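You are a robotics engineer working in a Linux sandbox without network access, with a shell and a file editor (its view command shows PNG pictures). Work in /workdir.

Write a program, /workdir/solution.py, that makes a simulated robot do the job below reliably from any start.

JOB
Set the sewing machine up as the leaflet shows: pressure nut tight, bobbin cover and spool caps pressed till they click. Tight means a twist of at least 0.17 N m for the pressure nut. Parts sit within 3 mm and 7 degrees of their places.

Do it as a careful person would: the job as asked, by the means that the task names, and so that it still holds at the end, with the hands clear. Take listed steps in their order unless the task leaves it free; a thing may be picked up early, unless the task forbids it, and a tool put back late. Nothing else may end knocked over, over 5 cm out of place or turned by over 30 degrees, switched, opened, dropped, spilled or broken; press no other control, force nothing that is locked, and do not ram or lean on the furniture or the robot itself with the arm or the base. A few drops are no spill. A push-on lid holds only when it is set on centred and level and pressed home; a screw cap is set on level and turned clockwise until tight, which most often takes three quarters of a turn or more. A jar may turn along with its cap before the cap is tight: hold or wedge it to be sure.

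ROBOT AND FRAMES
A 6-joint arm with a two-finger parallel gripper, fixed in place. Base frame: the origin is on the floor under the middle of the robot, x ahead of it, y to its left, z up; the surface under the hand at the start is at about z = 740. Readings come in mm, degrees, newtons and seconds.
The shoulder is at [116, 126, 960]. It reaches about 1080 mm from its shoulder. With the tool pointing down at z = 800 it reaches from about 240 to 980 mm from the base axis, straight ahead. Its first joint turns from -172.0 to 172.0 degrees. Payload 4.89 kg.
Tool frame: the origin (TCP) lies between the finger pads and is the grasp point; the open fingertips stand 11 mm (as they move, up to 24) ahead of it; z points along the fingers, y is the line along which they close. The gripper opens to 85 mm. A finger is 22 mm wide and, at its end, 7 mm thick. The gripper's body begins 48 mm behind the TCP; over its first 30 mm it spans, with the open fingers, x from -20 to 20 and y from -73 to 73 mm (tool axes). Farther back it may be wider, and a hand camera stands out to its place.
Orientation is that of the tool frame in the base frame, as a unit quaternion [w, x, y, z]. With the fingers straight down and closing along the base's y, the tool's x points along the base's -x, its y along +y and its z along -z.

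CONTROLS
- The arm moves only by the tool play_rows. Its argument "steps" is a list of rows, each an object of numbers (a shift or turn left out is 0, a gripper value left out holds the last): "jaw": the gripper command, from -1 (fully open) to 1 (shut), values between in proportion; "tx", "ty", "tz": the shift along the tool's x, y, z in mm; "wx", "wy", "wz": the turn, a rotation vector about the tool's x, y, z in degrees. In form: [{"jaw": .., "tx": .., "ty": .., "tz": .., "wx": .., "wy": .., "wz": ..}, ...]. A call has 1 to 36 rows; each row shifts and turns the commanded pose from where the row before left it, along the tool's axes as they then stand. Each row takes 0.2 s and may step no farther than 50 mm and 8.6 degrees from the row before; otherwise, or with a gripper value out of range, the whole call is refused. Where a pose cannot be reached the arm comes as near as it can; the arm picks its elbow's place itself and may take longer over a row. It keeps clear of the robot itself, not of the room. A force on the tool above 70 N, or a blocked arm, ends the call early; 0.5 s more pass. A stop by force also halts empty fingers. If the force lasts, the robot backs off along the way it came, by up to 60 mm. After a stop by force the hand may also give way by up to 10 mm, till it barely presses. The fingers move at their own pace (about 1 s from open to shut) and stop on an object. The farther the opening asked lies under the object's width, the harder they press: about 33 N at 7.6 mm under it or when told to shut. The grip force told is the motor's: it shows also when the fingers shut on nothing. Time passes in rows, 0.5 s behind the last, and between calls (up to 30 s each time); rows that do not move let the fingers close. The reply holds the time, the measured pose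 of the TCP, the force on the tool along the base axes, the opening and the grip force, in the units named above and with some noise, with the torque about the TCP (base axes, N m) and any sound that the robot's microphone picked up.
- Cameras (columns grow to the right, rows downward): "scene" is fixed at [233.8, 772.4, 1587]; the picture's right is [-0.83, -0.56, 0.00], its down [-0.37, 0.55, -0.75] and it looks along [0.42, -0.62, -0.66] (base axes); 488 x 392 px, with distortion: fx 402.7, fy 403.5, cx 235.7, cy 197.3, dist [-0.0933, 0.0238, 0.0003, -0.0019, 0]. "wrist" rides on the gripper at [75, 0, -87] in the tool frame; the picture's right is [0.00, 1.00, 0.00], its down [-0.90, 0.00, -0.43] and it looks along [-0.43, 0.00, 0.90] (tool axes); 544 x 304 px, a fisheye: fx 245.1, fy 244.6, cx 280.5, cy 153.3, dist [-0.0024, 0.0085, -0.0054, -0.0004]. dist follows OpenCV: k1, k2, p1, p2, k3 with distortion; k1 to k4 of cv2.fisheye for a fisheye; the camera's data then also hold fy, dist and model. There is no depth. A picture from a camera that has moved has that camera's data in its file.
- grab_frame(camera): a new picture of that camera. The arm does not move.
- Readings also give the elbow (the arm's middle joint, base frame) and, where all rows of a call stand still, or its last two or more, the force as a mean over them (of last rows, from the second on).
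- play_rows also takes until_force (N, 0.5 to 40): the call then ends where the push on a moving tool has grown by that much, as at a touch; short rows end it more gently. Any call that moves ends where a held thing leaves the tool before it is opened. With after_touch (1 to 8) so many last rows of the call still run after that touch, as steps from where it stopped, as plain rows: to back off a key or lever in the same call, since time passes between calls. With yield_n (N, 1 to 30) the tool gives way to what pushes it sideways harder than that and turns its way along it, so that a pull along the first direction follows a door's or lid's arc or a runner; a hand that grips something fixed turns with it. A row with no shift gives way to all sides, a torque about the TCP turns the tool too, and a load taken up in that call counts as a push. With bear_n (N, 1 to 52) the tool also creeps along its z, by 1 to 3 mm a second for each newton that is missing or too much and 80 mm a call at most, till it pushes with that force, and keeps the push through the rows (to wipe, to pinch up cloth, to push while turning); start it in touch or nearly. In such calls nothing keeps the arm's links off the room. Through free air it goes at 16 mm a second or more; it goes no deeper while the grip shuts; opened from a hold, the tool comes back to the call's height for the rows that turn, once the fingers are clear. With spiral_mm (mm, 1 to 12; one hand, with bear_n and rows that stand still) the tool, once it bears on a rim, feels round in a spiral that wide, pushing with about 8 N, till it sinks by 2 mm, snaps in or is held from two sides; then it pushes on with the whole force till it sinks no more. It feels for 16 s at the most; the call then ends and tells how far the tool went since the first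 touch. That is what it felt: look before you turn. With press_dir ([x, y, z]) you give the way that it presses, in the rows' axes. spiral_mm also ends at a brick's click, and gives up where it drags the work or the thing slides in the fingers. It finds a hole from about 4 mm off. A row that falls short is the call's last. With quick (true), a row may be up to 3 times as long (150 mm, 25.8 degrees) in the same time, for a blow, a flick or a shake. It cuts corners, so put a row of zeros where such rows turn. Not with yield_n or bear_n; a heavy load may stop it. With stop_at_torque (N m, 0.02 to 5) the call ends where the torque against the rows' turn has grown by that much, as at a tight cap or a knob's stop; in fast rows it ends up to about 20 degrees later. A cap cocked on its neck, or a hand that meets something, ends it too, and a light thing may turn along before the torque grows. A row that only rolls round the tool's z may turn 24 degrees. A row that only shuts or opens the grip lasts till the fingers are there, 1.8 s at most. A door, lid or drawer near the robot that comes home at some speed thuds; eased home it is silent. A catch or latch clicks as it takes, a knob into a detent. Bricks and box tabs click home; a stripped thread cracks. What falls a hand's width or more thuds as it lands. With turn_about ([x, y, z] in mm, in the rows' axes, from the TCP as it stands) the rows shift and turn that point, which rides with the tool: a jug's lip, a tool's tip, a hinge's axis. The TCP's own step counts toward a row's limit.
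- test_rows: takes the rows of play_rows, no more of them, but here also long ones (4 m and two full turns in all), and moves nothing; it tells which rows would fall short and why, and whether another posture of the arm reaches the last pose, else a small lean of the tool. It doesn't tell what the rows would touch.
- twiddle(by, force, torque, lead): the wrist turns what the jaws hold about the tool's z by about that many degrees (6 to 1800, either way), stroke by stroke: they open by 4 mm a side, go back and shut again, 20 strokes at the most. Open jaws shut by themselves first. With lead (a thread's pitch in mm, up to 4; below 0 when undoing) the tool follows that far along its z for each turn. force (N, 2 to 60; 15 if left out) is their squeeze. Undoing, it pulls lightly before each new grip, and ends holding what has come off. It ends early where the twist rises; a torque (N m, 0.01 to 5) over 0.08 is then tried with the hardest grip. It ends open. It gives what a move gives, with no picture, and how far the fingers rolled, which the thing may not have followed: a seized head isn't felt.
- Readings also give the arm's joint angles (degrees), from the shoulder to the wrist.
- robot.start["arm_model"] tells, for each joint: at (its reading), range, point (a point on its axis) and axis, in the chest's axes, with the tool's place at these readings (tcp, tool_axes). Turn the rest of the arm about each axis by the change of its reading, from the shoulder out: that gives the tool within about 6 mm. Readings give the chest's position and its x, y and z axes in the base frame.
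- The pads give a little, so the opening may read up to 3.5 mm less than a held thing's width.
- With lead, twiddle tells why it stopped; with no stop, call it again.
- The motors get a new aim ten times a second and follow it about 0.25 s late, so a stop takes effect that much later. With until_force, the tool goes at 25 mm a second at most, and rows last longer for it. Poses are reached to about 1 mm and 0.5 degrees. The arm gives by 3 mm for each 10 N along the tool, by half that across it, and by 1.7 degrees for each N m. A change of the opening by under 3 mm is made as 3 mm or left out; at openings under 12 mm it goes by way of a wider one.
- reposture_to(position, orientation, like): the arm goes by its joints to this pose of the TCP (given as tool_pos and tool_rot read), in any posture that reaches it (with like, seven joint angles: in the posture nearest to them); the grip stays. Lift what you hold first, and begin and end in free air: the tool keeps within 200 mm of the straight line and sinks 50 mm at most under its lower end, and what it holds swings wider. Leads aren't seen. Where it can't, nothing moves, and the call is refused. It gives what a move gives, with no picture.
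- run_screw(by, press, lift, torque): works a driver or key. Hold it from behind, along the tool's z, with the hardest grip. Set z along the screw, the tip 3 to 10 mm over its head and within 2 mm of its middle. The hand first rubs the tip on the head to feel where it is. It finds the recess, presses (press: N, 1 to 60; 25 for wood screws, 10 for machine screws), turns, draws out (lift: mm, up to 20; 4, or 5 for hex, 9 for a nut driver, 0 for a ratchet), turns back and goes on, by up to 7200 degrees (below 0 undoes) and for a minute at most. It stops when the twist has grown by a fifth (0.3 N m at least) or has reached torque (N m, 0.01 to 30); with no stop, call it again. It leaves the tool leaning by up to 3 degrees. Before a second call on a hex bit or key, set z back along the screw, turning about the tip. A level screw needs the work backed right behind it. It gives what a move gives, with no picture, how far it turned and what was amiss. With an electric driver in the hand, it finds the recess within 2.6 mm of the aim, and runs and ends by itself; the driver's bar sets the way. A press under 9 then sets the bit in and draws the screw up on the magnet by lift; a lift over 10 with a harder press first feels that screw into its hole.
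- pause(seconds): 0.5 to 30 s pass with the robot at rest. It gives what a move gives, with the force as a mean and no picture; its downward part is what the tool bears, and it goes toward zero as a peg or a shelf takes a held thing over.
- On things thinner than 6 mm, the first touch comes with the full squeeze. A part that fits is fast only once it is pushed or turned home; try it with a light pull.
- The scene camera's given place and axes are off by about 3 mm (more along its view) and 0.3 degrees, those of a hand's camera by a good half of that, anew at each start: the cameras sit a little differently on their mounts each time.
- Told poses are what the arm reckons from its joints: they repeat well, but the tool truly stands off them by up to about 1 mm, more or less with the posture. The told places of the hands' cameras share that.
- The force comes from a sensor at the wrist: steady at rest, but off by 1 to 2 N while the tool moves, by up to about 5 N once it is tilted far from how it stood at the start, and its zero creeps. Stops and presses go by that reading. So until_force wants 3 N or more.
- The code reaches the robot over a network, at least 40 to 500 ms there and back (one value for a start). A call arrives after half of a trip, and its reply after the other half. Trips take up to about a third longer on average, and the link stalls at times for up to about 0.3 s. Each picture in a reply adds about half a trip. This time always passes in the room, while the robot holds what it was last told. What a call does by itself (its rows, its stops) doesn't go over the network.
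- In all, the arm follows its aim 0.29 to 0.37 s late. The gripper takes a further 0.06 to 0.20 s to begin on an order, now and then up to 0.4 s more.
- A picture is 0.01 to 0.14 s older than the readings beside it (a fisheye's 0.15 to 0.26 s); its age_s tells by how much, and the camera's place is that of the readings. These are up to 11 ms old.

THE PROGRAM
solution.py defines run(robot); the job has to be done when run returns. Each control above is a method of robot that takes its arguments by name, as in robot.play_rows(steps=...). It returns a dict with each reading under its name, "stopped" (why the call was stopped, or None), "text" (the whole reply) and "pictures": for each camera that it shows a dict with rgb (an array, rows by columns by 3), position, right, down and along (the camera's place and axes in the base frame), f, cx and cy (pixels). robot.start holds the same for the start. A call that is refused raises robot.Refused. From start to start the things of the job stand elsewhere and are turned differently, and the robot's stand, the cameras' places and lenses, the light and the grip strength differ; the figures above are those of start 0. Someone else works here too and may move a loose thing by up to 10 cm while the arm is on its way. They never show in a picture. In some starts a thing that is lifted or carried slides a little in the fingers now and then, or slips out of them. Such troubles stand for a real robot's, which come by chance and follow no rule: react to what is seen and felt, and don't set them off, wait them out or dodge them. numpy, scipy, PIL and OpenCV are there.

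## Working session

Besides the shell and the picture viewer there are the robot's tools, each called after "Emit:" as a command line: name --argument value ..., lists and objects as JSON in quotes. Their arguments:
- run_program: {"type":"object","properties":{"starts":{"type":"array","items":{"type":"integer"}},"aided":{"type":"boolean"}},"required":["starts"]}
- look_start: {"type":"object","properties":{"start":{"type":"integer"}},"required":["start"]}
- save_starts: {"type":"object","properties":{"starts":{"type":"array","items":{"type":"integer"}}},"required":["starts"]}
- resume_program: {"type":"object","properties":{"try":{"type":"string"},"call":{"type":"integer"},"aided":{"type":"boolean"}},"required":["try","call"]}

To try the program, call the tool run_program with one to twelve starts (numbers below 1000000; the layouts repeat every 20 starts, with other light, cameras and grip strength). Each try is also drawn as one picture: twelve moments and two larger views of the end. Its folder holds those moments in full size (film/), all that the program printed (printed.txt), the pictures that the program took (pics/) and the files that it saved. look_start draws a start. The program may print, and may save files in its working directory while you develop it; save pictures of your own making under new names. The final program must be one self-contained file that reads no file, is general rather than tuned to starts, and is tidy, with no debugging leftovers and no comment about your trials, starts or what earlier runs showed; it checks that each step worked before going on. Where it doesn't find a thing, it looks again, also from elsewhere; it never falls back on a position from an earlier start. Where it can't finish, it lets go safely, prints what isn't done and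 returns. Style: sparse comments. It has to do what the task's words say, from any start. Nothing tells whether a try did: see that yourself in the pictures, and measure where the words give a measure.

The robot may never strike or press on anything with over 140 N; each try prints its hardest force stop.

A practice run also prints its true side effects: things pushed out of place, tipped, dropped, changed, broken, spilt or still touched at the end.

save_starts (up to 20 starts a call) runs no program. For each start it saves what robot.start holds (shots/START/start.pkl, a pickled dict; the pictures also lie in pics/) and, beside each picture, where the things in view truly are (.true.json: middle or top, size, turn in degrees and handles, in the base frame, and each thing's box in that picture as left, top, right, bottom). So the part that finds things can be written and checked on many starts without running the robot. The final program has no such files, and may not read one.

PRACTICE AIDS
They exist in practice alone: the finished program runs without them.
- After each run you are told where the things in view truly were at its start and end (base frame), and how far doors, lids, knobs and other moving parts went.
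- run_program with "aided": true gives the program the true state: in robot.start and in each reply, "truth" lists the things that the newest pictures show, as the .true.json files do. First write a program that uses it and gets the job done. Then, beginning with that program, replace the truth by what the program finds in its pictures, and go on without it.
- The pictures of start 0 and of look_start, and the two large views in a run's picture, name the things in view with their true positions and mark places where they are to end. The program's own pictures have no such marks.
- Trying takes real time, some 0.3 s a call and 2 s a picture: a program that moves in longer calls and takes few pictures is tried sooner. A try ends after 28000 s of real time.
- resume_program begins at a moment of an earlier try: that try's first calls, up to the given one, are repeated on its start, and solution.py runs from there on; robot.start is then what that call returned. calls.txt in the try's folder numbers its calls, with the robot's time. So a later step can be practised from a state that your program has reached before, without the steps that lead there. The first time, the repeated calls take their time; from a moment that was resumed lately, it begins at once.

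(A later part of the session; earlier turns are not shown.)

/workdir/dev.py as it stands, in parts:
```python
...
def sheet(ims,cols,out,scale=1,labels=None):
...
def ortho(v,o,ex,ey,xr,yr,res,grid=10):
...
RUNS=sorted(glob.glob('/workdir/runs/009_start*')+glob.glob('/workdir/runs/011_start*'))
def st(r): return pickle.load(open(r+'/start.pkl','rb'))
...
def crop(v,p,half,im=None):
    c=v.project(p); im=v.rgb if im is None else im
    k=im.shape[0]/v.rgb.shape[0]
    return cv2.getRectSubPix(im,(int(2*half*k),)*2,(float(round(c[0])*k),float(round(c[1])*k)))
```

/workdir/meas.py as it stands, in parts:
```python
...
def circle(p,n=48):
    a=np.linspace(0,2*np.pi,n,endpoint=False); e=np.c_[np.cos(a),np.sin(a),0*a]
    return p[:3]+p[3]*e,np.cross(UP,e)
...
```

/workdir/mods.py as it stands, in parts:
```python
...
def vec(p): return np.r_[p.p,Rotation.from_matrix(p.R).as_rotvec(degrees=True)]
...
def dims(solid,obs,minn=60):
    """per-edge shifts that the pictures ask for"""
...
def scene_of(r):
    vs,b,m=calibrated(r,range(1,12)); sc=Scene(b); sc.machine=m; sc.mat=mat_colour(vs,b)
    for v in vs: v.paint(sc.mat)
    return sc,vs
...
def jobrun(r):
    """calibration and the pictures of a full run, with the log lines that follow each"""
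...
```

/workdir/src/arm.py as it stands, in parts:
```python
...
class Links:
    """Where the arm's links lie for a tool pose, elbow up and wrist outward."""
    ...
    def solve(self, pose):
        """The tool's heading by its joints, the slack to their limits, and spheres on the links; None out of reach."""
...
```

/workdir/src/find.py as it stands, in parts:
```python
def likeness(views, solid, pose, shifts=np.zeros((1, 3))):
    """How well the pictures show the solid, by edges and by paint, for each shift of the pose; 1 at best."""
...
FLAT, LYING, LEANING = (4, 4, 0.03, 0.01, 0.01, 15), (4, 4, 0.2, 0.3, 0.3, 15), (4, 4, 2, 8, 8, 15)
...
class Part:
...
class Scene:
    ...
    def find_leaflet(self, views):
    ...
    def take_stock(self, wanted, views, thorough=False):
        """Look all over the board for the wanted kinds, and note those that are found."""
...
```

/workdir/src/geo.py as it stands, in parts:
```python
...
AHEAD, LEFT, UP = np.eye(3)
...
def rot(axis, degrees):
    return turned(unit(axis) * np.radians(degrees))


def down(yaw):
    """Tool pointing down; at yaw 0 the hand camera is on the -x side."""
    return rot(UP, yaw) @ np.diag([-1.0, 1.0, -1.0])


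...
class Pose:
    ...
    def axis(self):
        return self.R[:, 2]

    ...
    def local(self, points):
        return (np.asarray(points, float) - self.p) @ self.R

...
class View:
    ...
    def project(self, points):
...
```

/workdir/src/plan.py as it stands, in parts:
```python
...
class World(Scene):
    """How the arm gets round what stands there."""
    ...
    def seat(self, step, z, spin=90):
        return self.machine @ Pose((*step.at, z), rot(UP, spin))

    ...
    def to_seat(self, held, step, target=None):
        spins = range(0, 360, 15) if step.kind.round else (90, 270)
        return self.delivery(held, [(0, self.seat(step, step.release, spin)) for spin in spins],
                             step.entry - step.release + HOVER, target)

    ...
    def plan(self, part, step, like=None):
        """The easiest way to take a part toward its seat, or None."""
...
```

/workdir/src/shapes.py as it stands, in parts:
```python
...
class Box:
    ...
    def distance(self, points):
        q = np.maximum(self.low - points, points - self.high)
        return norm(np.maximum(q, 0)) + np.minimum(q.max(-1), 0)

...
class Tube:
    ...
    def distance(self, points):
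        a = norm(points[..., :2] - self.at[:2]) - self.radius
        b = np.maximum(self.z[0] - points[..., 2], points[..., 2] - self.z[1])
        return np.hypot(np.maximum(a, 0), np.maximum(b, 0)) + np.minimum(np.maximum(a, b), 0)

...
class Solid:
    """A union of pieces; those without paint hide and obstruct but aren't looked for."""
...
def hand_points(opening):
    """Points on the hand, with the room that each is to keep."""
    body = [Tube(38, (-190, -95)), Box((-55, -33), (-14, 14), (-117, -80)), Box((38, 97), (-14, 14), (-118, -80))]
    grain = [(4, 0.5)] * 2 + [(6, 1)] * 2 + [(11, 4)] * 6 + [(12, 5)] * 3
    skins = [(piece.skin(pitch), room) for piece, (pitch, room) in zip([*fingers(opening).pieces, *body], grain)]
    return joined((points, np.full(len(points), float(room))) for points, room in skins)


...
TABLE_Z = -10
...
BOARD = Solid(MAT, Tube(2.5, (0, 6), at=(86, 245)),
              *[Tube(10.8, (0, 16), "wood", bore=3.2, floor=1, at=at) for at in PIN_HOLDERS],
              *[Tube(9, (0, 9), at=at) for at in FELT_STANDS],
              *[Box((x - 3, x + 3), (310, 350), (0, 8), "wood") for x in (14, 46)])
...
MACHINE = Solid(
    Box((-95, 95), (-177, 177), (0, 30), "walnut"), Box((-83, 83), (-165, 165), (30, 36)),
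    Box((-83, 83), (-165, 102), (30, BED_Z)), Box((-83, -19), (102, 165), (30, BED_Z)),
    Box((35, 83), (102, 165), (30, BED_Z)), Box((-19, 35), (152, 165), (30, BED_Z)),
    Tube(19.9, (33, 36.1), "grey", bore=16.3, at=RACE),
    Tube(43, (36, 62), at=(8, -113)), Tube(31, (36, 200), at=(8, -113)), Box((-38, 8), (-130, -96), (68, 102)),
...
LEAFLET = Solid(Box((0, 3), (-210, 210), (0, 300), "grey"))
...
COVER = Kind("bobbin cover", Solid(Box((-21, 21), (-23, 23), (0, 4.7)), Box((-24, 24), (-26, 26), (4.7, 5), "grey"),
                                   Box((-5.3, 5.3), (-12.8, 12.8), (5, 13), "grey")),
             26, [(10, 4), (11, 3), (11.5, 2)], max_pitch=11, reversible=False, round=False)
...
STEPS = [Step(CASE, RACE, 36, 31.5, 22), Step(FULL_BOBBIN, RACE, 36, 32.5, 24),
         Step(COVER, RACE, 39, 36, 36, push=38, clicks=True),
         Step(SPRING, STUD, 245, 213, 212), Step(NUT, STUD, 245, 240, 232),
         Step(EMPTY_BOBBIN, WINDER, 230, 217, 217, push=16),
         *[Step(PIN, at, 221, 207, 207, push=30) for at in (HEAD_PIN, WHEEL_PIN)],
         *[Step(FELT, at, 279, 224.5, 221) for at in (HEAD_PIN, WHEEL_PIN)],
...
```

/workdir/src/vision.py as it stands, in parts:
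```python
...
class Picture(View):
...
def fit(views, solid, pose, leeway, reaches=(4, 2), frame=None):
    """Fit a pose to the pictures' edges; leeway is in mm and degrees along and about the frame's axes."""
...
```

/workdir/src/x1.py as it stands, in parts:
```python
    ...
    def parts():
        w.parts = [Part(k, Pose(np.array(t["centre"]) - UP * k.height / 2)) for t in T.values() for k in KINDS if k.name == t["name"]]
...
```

View /workdir/runs/013_start34/film.png

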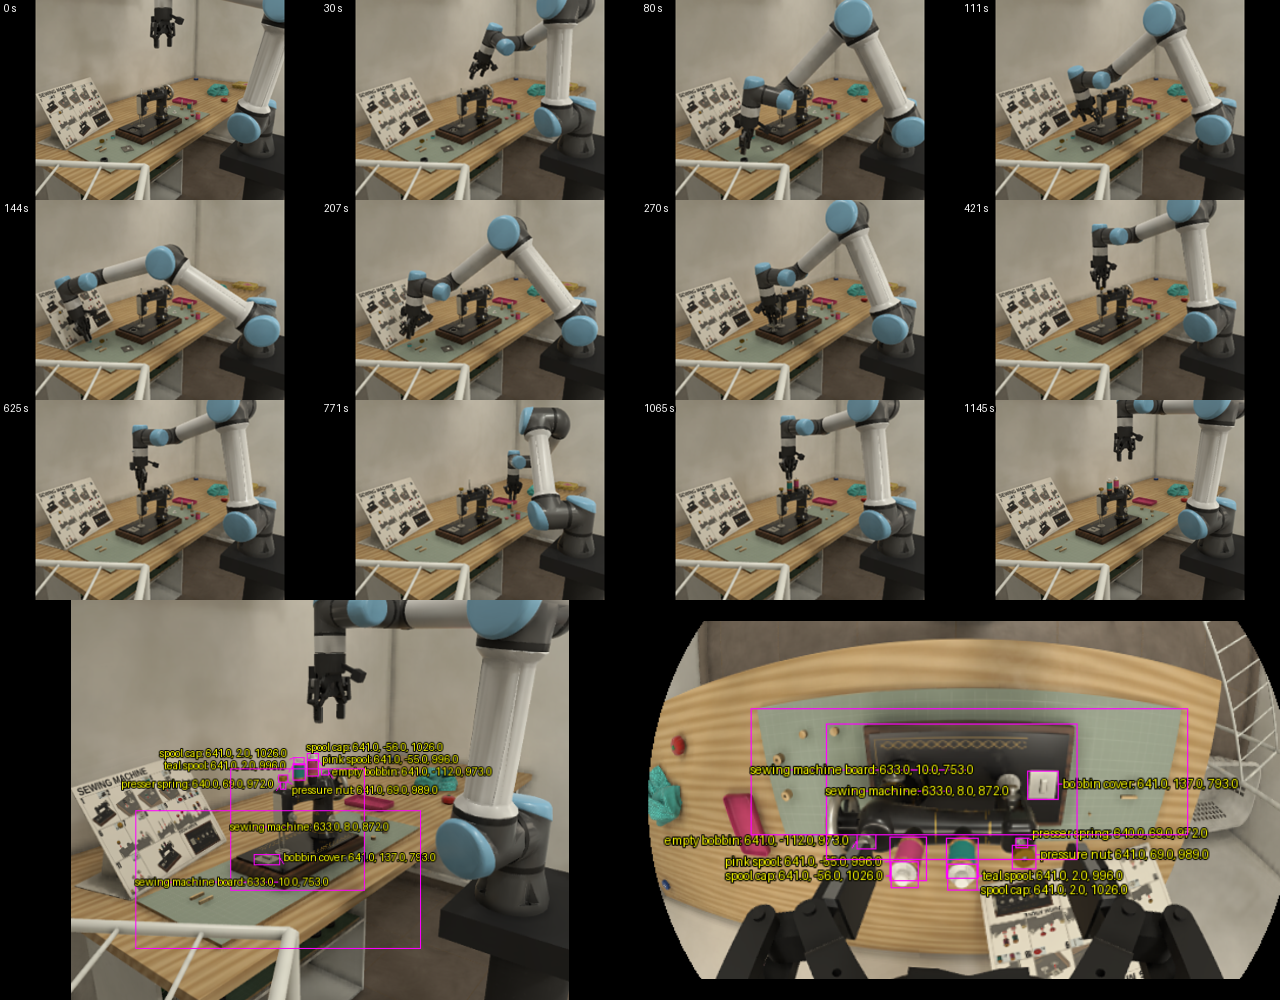

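```bash
cd /workdir && export OMP_NUM_THREADS=1 OPENBLAS_NUM_THREADS=1 && grep -A1 rolled runs/013_start34/log.txt | cut -c1-200; grep -h 'w 0.0' runs/013_start*/log.txt | awk 'NR%12==1' | cut -c1-100; sed -n '/STEP bobbin cover/,/STEP presser/p' runs/013_start28/log.txt | sed -n '13,40p' | cut -c1-170; sed -n '/STEP full/,/STEP bobbin cover/p' runs/013_start34/log.txt | grep -E 'seen|plan|touch' | cut -c1-170
cat > t_c.py <<'E'
from mods import *
ims=[]
for r in sorted(glob.glob('runs/013*')):
    b,m,L,view,_=jobrun(r)
    for n,ls in L.items():
        if ls[0]=='bobbin cover':
            v=view(n); t=[t for t in v.r['truth'] if t['name']==ls[0]]
            if t and len(ims)<12: ims.append(crop(v,t[0]['centre'],66))
sheet(ims,4,'v/a.png',3)
E
python3 t_c.py
```

```text
   .172 t421 [641.1, 69.0, 1014.4] F [0.1, 0.3, 0.2] w 37.2 0.0  {'fingers rolled': 720.0, 'strokes': 6}
   .173 t423 [640.9, 68.9, 1014.4] F [0.5, 0.4, 0.5] w 24.4 21.0  
   .174 t478 [641.1, 69.0, 1012.4] F [-0.1, 0.3, -0.1] w 37.2 0.1  {'fingers rolled': 720.0, 'strokes': 6}
   .175 t480 [640.6, 68.8, 1012.7] F [2.6, 2.5, 0.2] w 24.1 21.0  
   .176 t535 [641.0, 68.9, 1010.8] F [0.1, 0.3, -0.1] w 37.2 0.1  {'fingers rolled': 720.0, 'strokes': 6}
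   .177 t538 [641.0, 68.8, 1011.0] F [0.0, 0.4, -0.1] w 24.1 21.6  
   .178 t565 [640.9, 68.8, 1010.6] F [0.2, 0.4, 0.1] w 36.4 0.0 the twist at the wrist rose to the torque asked for {'fingers rolled': 161.0, 'strokes': 4}
   .179 t567 [640.5, 68.8, 1010.6] F [-0.9, 3.4, 0.2] w 24.4 21.1  
   .180 t625 [640.8, 68.8, 1010.0] F [0.2, 0.9, -0.2] w 37.2 0.0 the twist at the wrist rose to the torque asked for {'fingers rolled': 218.0, 'strokes': 7}
   .181 t628 [640.4, 68.8, 1009.9] F [-0.7, 3.0, 0.1] w 24.4 19.9  
   .109 t194 [589.7, -387.8, 839.9] F [0.3, -0.5, -0.4] w 0.0 29.6  
   .252 t623 [449.8, -527.5, 1070.0] F [0.3, -0.1, 0.2] w 0.0 29.7  
   .206 t575 [632.8, -344.3, 1068.9] F [0.5, -0.3, 0.9] w 0.0 26.7  
   .237 t744 [640.8, 2.0, 1068.4] F [0.2, 0.2, -0.7] w 0.0 29.4  
   .384 t1076 [641.1, 2.3, 1074.1] F [0.4, 0.2, -0.7] w 0.0 30.1  
  > held 0 bobbin cover [ 827.7 -222.4  756.6] tilt 0.3 score 0.70 TRUE off [-0.8  0.1  0.4] tilt 0
  > held x bobbin cover [ 827.6 -222.5  756.6] tilt 0.3 score 0.70 [-0.08 -0.06 -0.  ] TRUE off [-0.8  0.2  0.4] tilt 0
   .89 t158 [825.4, -226.0, 807.1] F [0.1, -0.1, 0.1] w 25.9 36.1  
   .91 t166 [568.9, -366.9, 871.7] F [0.5, -0.2, -0.8] w 25.9 36.1  
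   .92 t168 [589.9, -388.0, 842.7] F [0.9, -0.6, -0.1] w 25.9 35.8  
   pic 26 cpu 30
  > held 0 bobbin cover [ 587.3 -390.8  817.1] tilt 0.1 score 0.32 TRUE off [ 0.3 -0.1 -3.1] tilt 2
  > held z bobbin cover [ 587.3 -390.9  810.1] tilt 0.1 score 0.40 [-0.    0.03 -6.96] 0.34 TRUE off [ 0.3 -0.1  3.9] tilt 2
  > machine [ 0.09 -0.47] [-0.15 -0.64 -0.15]
   .94 t169 [588.0, -388.5, 836.4] F [0.3, -0.9, -0.2] w 25.9 35.6  
   .95 t172 [588.0, -388.5, 825.2] F [0.5, -0.5, -0.3] w 25.9 35.6  
   .96 t175 [588.9, -388.3, 818.1] F [-0.7, 0.6, 18.7] w 25.9 36.4  
   .97 t176 [588.6, -387.9, 818.0] F [0.7, -0.2, 0.9] w 25.9 35.9  
  > lowered 28.65
   .98 t179 [588.3, -387.9, 850.6] F [0.3, -0.4, -0.5] w 25.9 36.4  
   .100 t180 [587.8, -387.1, 850.3] F [0.3, -0.8, -1.0] w 25.9 35.8  
   pic 27 cpu 30
  > held 0 bobbin cover [ 585.2 -390.   817.8] tilt 0.2 score 0.12 TRUE off [0.8 0.6 8.2] tilt 0
  > held z bobbin cover [ 585.2 -390.   817.3] tilt 0.3 score 0.04 [-0.   -0.05 -0.46] 0.24 TRUE off [0.8 0.6 8.7] tilt 0
  > machine [-0.05 -0.52] [-0.52 -0.62 -0.2 ]
   .102 t182 [588.7, -388.2, 836.7] F [0.7, -0.8, -0.4] w 25.9 36.0  
   .103 t185 [588.8, -388.7, 825.5] F [0.9, -0.7, -0.2] w 25.9 35.9  
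   .104 t188 [588.9, -388.7, 817.4] F [-3.0, 3.2, 18.6] w 25.9 36.1  
   .105 t189 [588.8, -388.7, 817.6] F [0.4, -0.3, 1.0] w 25.9 36.1  
  > lowered 28.24
   .106 t191 [589.3, -389.2, 817.5] F [0.4, -0.3, -0.2] w 30.8 0.0  
   .107 t192 [589.1, -388.5, 838.9] F [0.7, -0.7, -0.5] w 30.8 0.0  
   .109 t194 [589.7, -387.8, 839.9] F [0.3, -0.5, -0.4] w 0.0 29.6  
  > seen full bobbin [713.8 217.7 755.3] tilt 0.0 score 0.77 TRUE off [-0.8  0.3  0.7] tilt 0
  > seen full bobbin [713.5 218.  755.3] tilt 0.0 score 0.76 TRUE off [-0.5  0.   0.7] tilt 0
  > plan [ -3.08   0.    30.16   0.   160.     0.  ] 34.6 False 20.0
   .70 t149 [740.0, 352.8, 779.8] F [-0.1, -0.2, 1.0] w 20.0 21.8 stopped in row 22: touch 
  > seen full bobbin [734.1 349.2 755.3] tilt 0.0 score 0.79 TRUE off [-0.1 -0.2  0.7] tilt 0
  > seen full bobbin [734.1 349.3 755.3] tilt 0.0 score 0.79 TRUE off [-0.1 -0.3  0.7] tilt 0
  > plan [   1.72    0.     30.53   -0.   -169.     -0.  ] 34.6 True 11.0
   .86 t186 [730.1, 348.0, 779.3] F [0.3, 0.9, 0.8] w 20.0 21.1 stopped in row 21: touch 
  > seen full bobbin [733.9 350.2 755.3] tilt 0.0 score 0.81 TRUE off [ 0.1 -0.2  0.7] tilt 0
  > seen full bobbin [733.9 350.3 755.3] tilt 0.0 score 0.80 TRUE off [ 0.1 -0.3  0.7] tilt 0
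  > plan [   1.72    0.     30.53   -0.   -169.     -0.  ] 34.6 True 11.0
```

View /workdir/v/a.png

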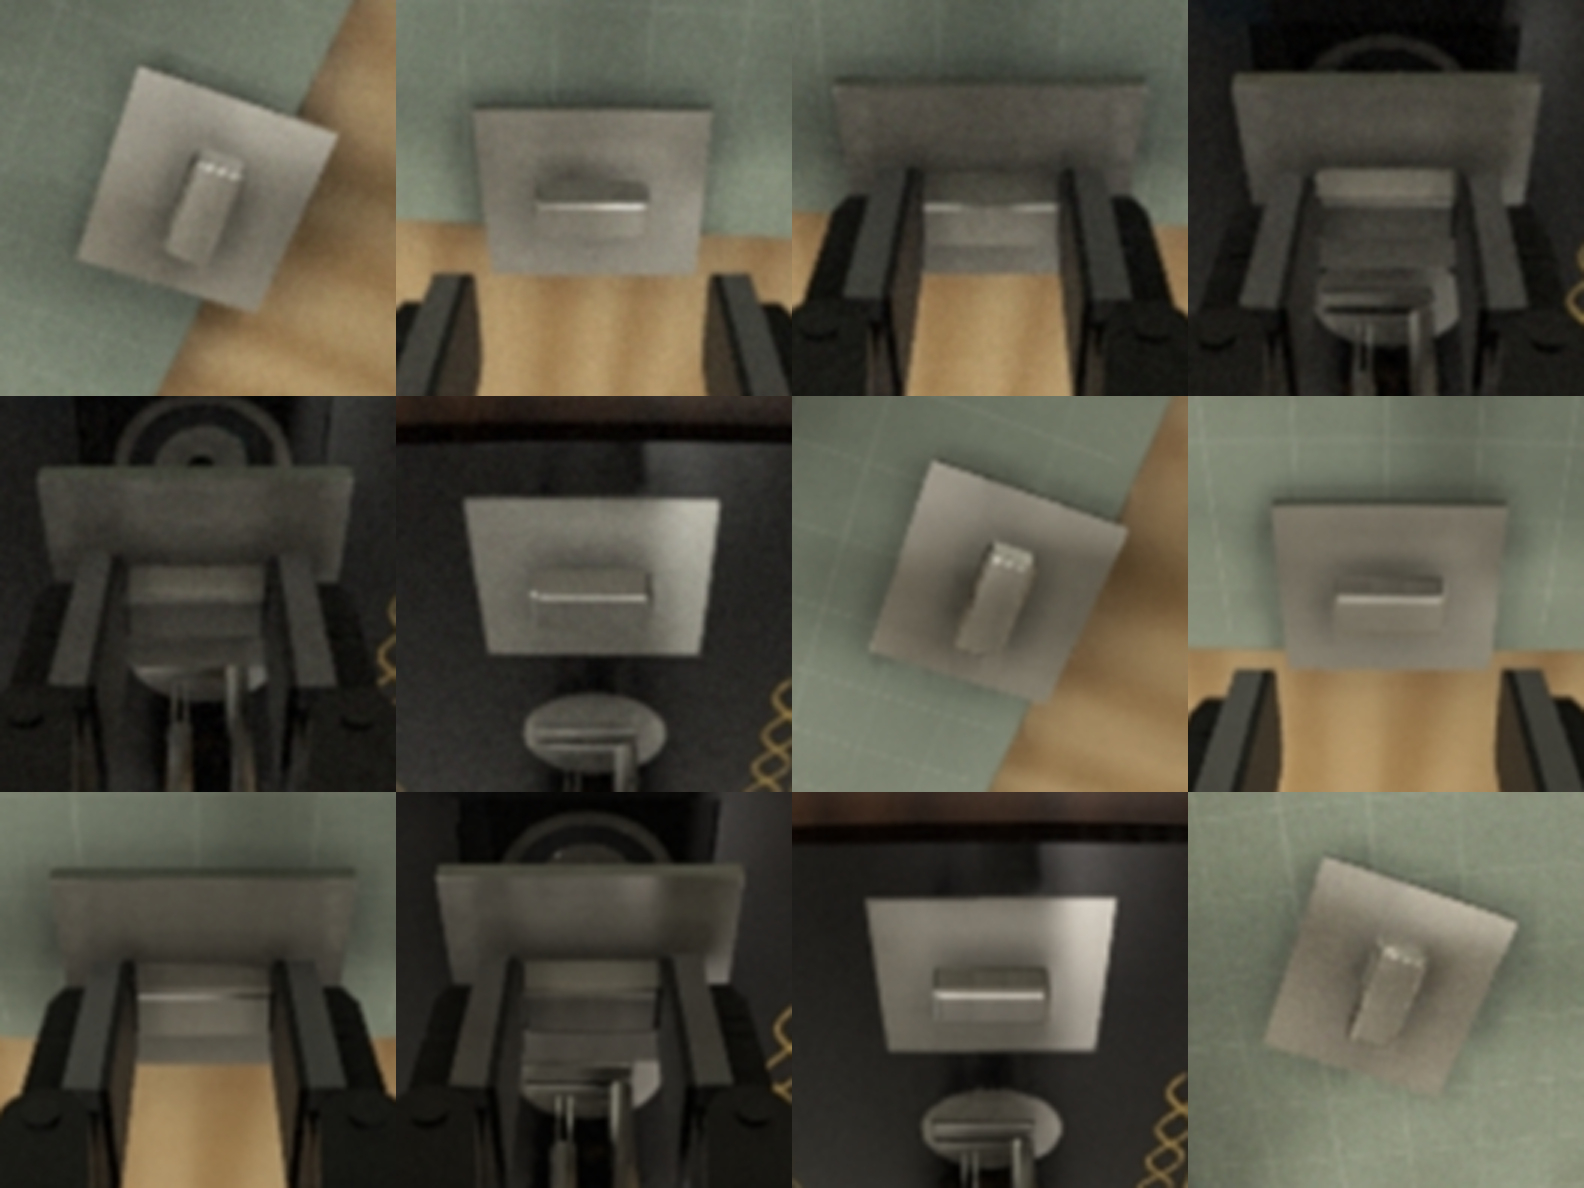

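```bash
cd /workdir && export OMP_NUM_THREADS=1 OPENBLAS_NUM_THREADS=1 && cat > t_c.py <<'E'
from mods import *
import re
S=Solid(Box((-21, 21), (-23, 23), (0, 2.5)), Box((-24, 24), (-26, 26), (2.5, 5), "grey"),Box((-5.3, 5.3), (-12.8, 12.8), (5, 13), "grey"))
obs=[]
for r in sorted(glob.glob('runs/013*')):
    b,m,L,view,_=jobrun(r)
    ns=[n for n,ls in L.items() if ls[0]=='bobbin cover'][:3]; vs=[view(n) for n in ns]
    t=[t for t in vs[0].r['truth'] if t['name']=='bobbin cover'][0]
    p=max((fit(vs,S,Pose([*t['centre'][:2],b.p[2]],rot(UP,t['yaw']+a)),FLAT) for a in (0,90)),key=lambda p:likeness(vs,S,p)[0])
    print([np.r_[likeness([v],S,p),likeness([v],COVER.solid,p)] for v in vs]); obs+=[(v,p) for v in vs]
dims(S,obs,25)
E
python3 t_c.py
cat > t_p2.py <<'E'
from mods import *
LOG=lambda *a:None
def why(w,tool,opening,target,held=None):
    sol=w.links.solve(tool)
    if sol is None: return 'unreach'
    pts,keep=hand_points(round(opening)); o={}
    for nm,(P_,K_) in dict(hand=(tool(pts),keep),arm=sol[2:]).items():
        o[nm+'-table']=(w.board.local(P_)[:,2]-K_-TABLE_Z).min()
        for n2,s,p in [('board',BOARD,w.board),('mach',MACHINE,w.machine),('leaf',LEAFLET,w.leaflet)]+[(q.kind.name+'*'*q.seated,q.kind.solid,q.pose) for q in w.parts]:
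            o[nm+'-'+n2]=min(o.get(nm+'-'+n2,99),(s.distance(p.local(P_))-K_).min())
    return [(k,round(float(o[k]),1)) for k in sorted(o,key=o.get)[:3]],round(float(sol[1]))
if __name__=='__main__':
  for r,last in (([r for r in RUNS if r.endswith('35')][0],13),([r for r in RUNS if r.endswith('23')][0],11)):
    sc,vs=scene_of(r); w=World(sc.board,Links(st(r))); w.machine=sc.machine
    w.find_leaflet(vs[:3]); w.take_stock([s.kind for s in STEPS[last-1:]],vs); print(vec(w.board))
    for s in STEPS[:last]: w.parts.append(Part(s.kind,w.seat(s,s.home),1,True))
    for p in [p for p in w.parts if p.kind is STEPS[last].kind and not p.seated]:
        pl=w.plan(p,STEPS[last]); print(w.board.local(p.middle),p.middle,p.pose.axis@w.board.R,pl is not None)
        if pl is None:
            for lean,d in product((0,15,30,45),(0,90,180,270)):
                if lean==0 and d: continue
                R=w.board.R@rot(rot(UP,d)@LEFT,lean)@down(0); print(lean,d,why(w,Pose(p.middle-R[:,2]*35,R),28,p))
        elif last==11:
            for z in 0,25,100,200,300: print(z,why(w,pl.take+z*UP,30,p))
            c,g=w.to_seat(pl.held,STEPS[last]); t=g@pl.held.pose.inverse
            for z in 0,75,100: print(z,why(w,t+z*UP,30,p))
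E
python3 t_p2.py
```

```text
[array([0.84, 0.87]), array([0.74, 0.81]), array([0.64, 0.7 ])]
[array([0.75, 0.78]), array([0.69, 0.75]), array([0.65, 0.67])]
[array([0.76, 0.75]), array([0.81, 0.86]), array([0.59, 0.67])]
   0 x=-24.0 z=2.5 168 [ 0.26 -0.36] trust 0.73 rms 0.46
   0 x=-24.0 z=5.0 239 [ 0.04 -0.22] trust 0.74 rms 0.29
   0 x=-5.3 z=5.0 84 [ 0.52 -0.3 ] trust 0.60 rms 0.54
   0 x=24.0 z=2.5 84 [-0.23 -0.49] trust 0.73 rms 0.40
   0 x=24.0 z=5.0 225 [ 0.   -0.08] trust 0.76 rms 0.36
   0 x=5.3 z=5.0 42 [-0.18  0.22] trust 0.72 rms 0.48
   0 y=-26.0 z=2.5 26 [0.29 0.08] trust 0.78 rms 0.16
   0 y=-26.0 z=5.0 192 [ 0.05 -0.27] trust 0.71 rms 0.38
   0 y=26.0 z=2.5 52 [-0.53  0.15] trust 0.75 rms 0.27
   0 y=26.0 z=5.0 191 [ 0.02 -0.18] trust 0.72 rms 0.34
   1 x=-5.3 z=13.0 126 [0.04 0.07] trust 0.68 rms 0.55
   1 x=-5.3 z=5.0 84 [ 0.52 -0.3 ] trust 0.60 rms 0.54
   1 x=5.3 z=13.0 126 [0.06 0.1 ] trust 0.62 rms 0.51
   1 x=5.3 z=5.0 42 [-0.18  0.22] trust 0.72 rms 0.48
   1 y=-12.8 z=13.0 37 [ 0.35 -0.14] trust 0.57 rms 0.71
   1 y=12.8 z=13.0 34 [-0.43 -0.15] trust 0.52 rms 0.52
leaflet [201.45 230.43  -9.97] [0.82] [733.67 -90.03 749.56   0.    -0.    -0.  ]
[  -3.63 -393.08    7.5 ] [ 730.03 -483.11  757.06] [0. 0. 1.] True
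[ 160.04 -224.62    2.56] [ 893.7  -314.66  752.12] [ 0.48 -0.01  0.87] False
0 0 ([('arm-mach', -6.5), ('hand-spool cap', 7.9), ('hand-board', 13.2)], 23)
15 0 unreach
15 90 ([('arm-mach', -27.3), ('arm-pink spool*', -9.4), ('arm-empty bobbin*', -5.4)], 47)
15 180 ([('arm-mach', -43.1), ('arm-empty bobbin*', -12.7), ('hand-spool cap', 8.2)], 66)
15 270 ([('hand-board', 7.2), ('hand-spool cap', 7.4), ('hand-table', 17.2)], -7)
30 0 unreach
30 90 ([('arm-mach', -72.0), ('arm-empty bobbin*', -33.2), ('arm-pink spool*', -19.2)], 33)
30 180 ([('arm-mach', -46.6), ('hand-mach', 2.0), ('hand-board', 6.2)], 52)
30 270 unreach
45 0 unreach
45 90 ([('arm-mach', -80.8), ('arm-empty bobbin*', -37.5), ('arm-spool felt*', -22.7)], 12)
45 180 ([('arm-mach', -18.9), ('hand-mach', 2.0), ('hand-board', 2.2)], 37)
45 270 unreach
leaflet [258.48 281.38  -9.98] [0.59] [ 490.19 -547.74  749.77    0.     -0.    -45.02]
[ 131.12 -167.93   21.5 ] [ 464.09 -759.19  771.27] [-0.  0.  1.] True
0 ([('hand-pink spool', -0.5), ('arm-mach', 5.2), ('hand-mach', 7.3)], 18)
25 ([('hand-pink spool', 0.7), ('hand-mach', 7.3), ('arm-spool pin*', 21.6)], 15)
100 ([('hand-mach', 8.4), ('hand-empty bobbin*', 71.8), ('hand-pink spool', 74.7)], 1)
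200 unreach
300 unreach
0 ([('hand-spool pin*', 10.2), ('hand-teal spool*', 14.8), ('hand-spool felt*', 19.4)], 78)
75 ([('hand-spool pin*', 42.2), ('hand-teal spool*', 57.4), ('hand-empty bobbin*', 92.6)], 48)
100 ([('hand-spool pin*', 66.2), ('hand-teal spool*', 81.3), ('hand-board', 99.0)], 35)
```

```bash
cd /workdir && export OMP_NUM_THREADS=1 OPENBLAS_NUM_THREADS=1 && cat > t_w.py <<'E'
from mods import *
b,m,L,view,s=jobrun('runs/013_start34')
ims=[]
a=np.linspace(0,2*np.pi,90)
pts=np.concatenate([np.stack([8+50*np.cos(a),y+0*a,185+50*np.sin(a)],1) for y in (-180,-155)]+[np.stack([8+23*np.cos(a),y+0*a,185+23*np.sin(a)],1)[::3] for y in (-80,-36,20)])
sv=Picture(s['pictures']['scene'])
for v,h in [(view(n),80) for n in (4,5,6,7,9,11)]:
    im=cv2.resize((255*(v.rgb/255.)**.6).astype(np.uint8),None,fx=3,fy=3,interpolation=cv2.INTER_CUBIC)
    for q in v.project(m(pts)): cv2.circle(im,tuple(np.round(q*3+1).astype(int).tolist()),1,(255,0,255),-1)
    ims.append(crop(v,m([8,-150,185]),h,im))
sheet(ims,3,'v/a.png')
# leaflets
ims=[];lab=[]
globals()['LOG']=lambda *a:None
for r in RUNS:
    sc,vs=scene_of(r); sc.find_leaflet(vs[:3]); p=sc.leaflet
    ims.append(ortho(vs[1],p([0,210,300]),-p.R[:,1],-p.R[:,2],(0,420),(0,300),1.05,0)); lab.append(r[-2:])
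sheet(ims,4,'v/b.png',1,lab)
E
python3 t_w.py >/dev/null
```

```text
(no output)
```

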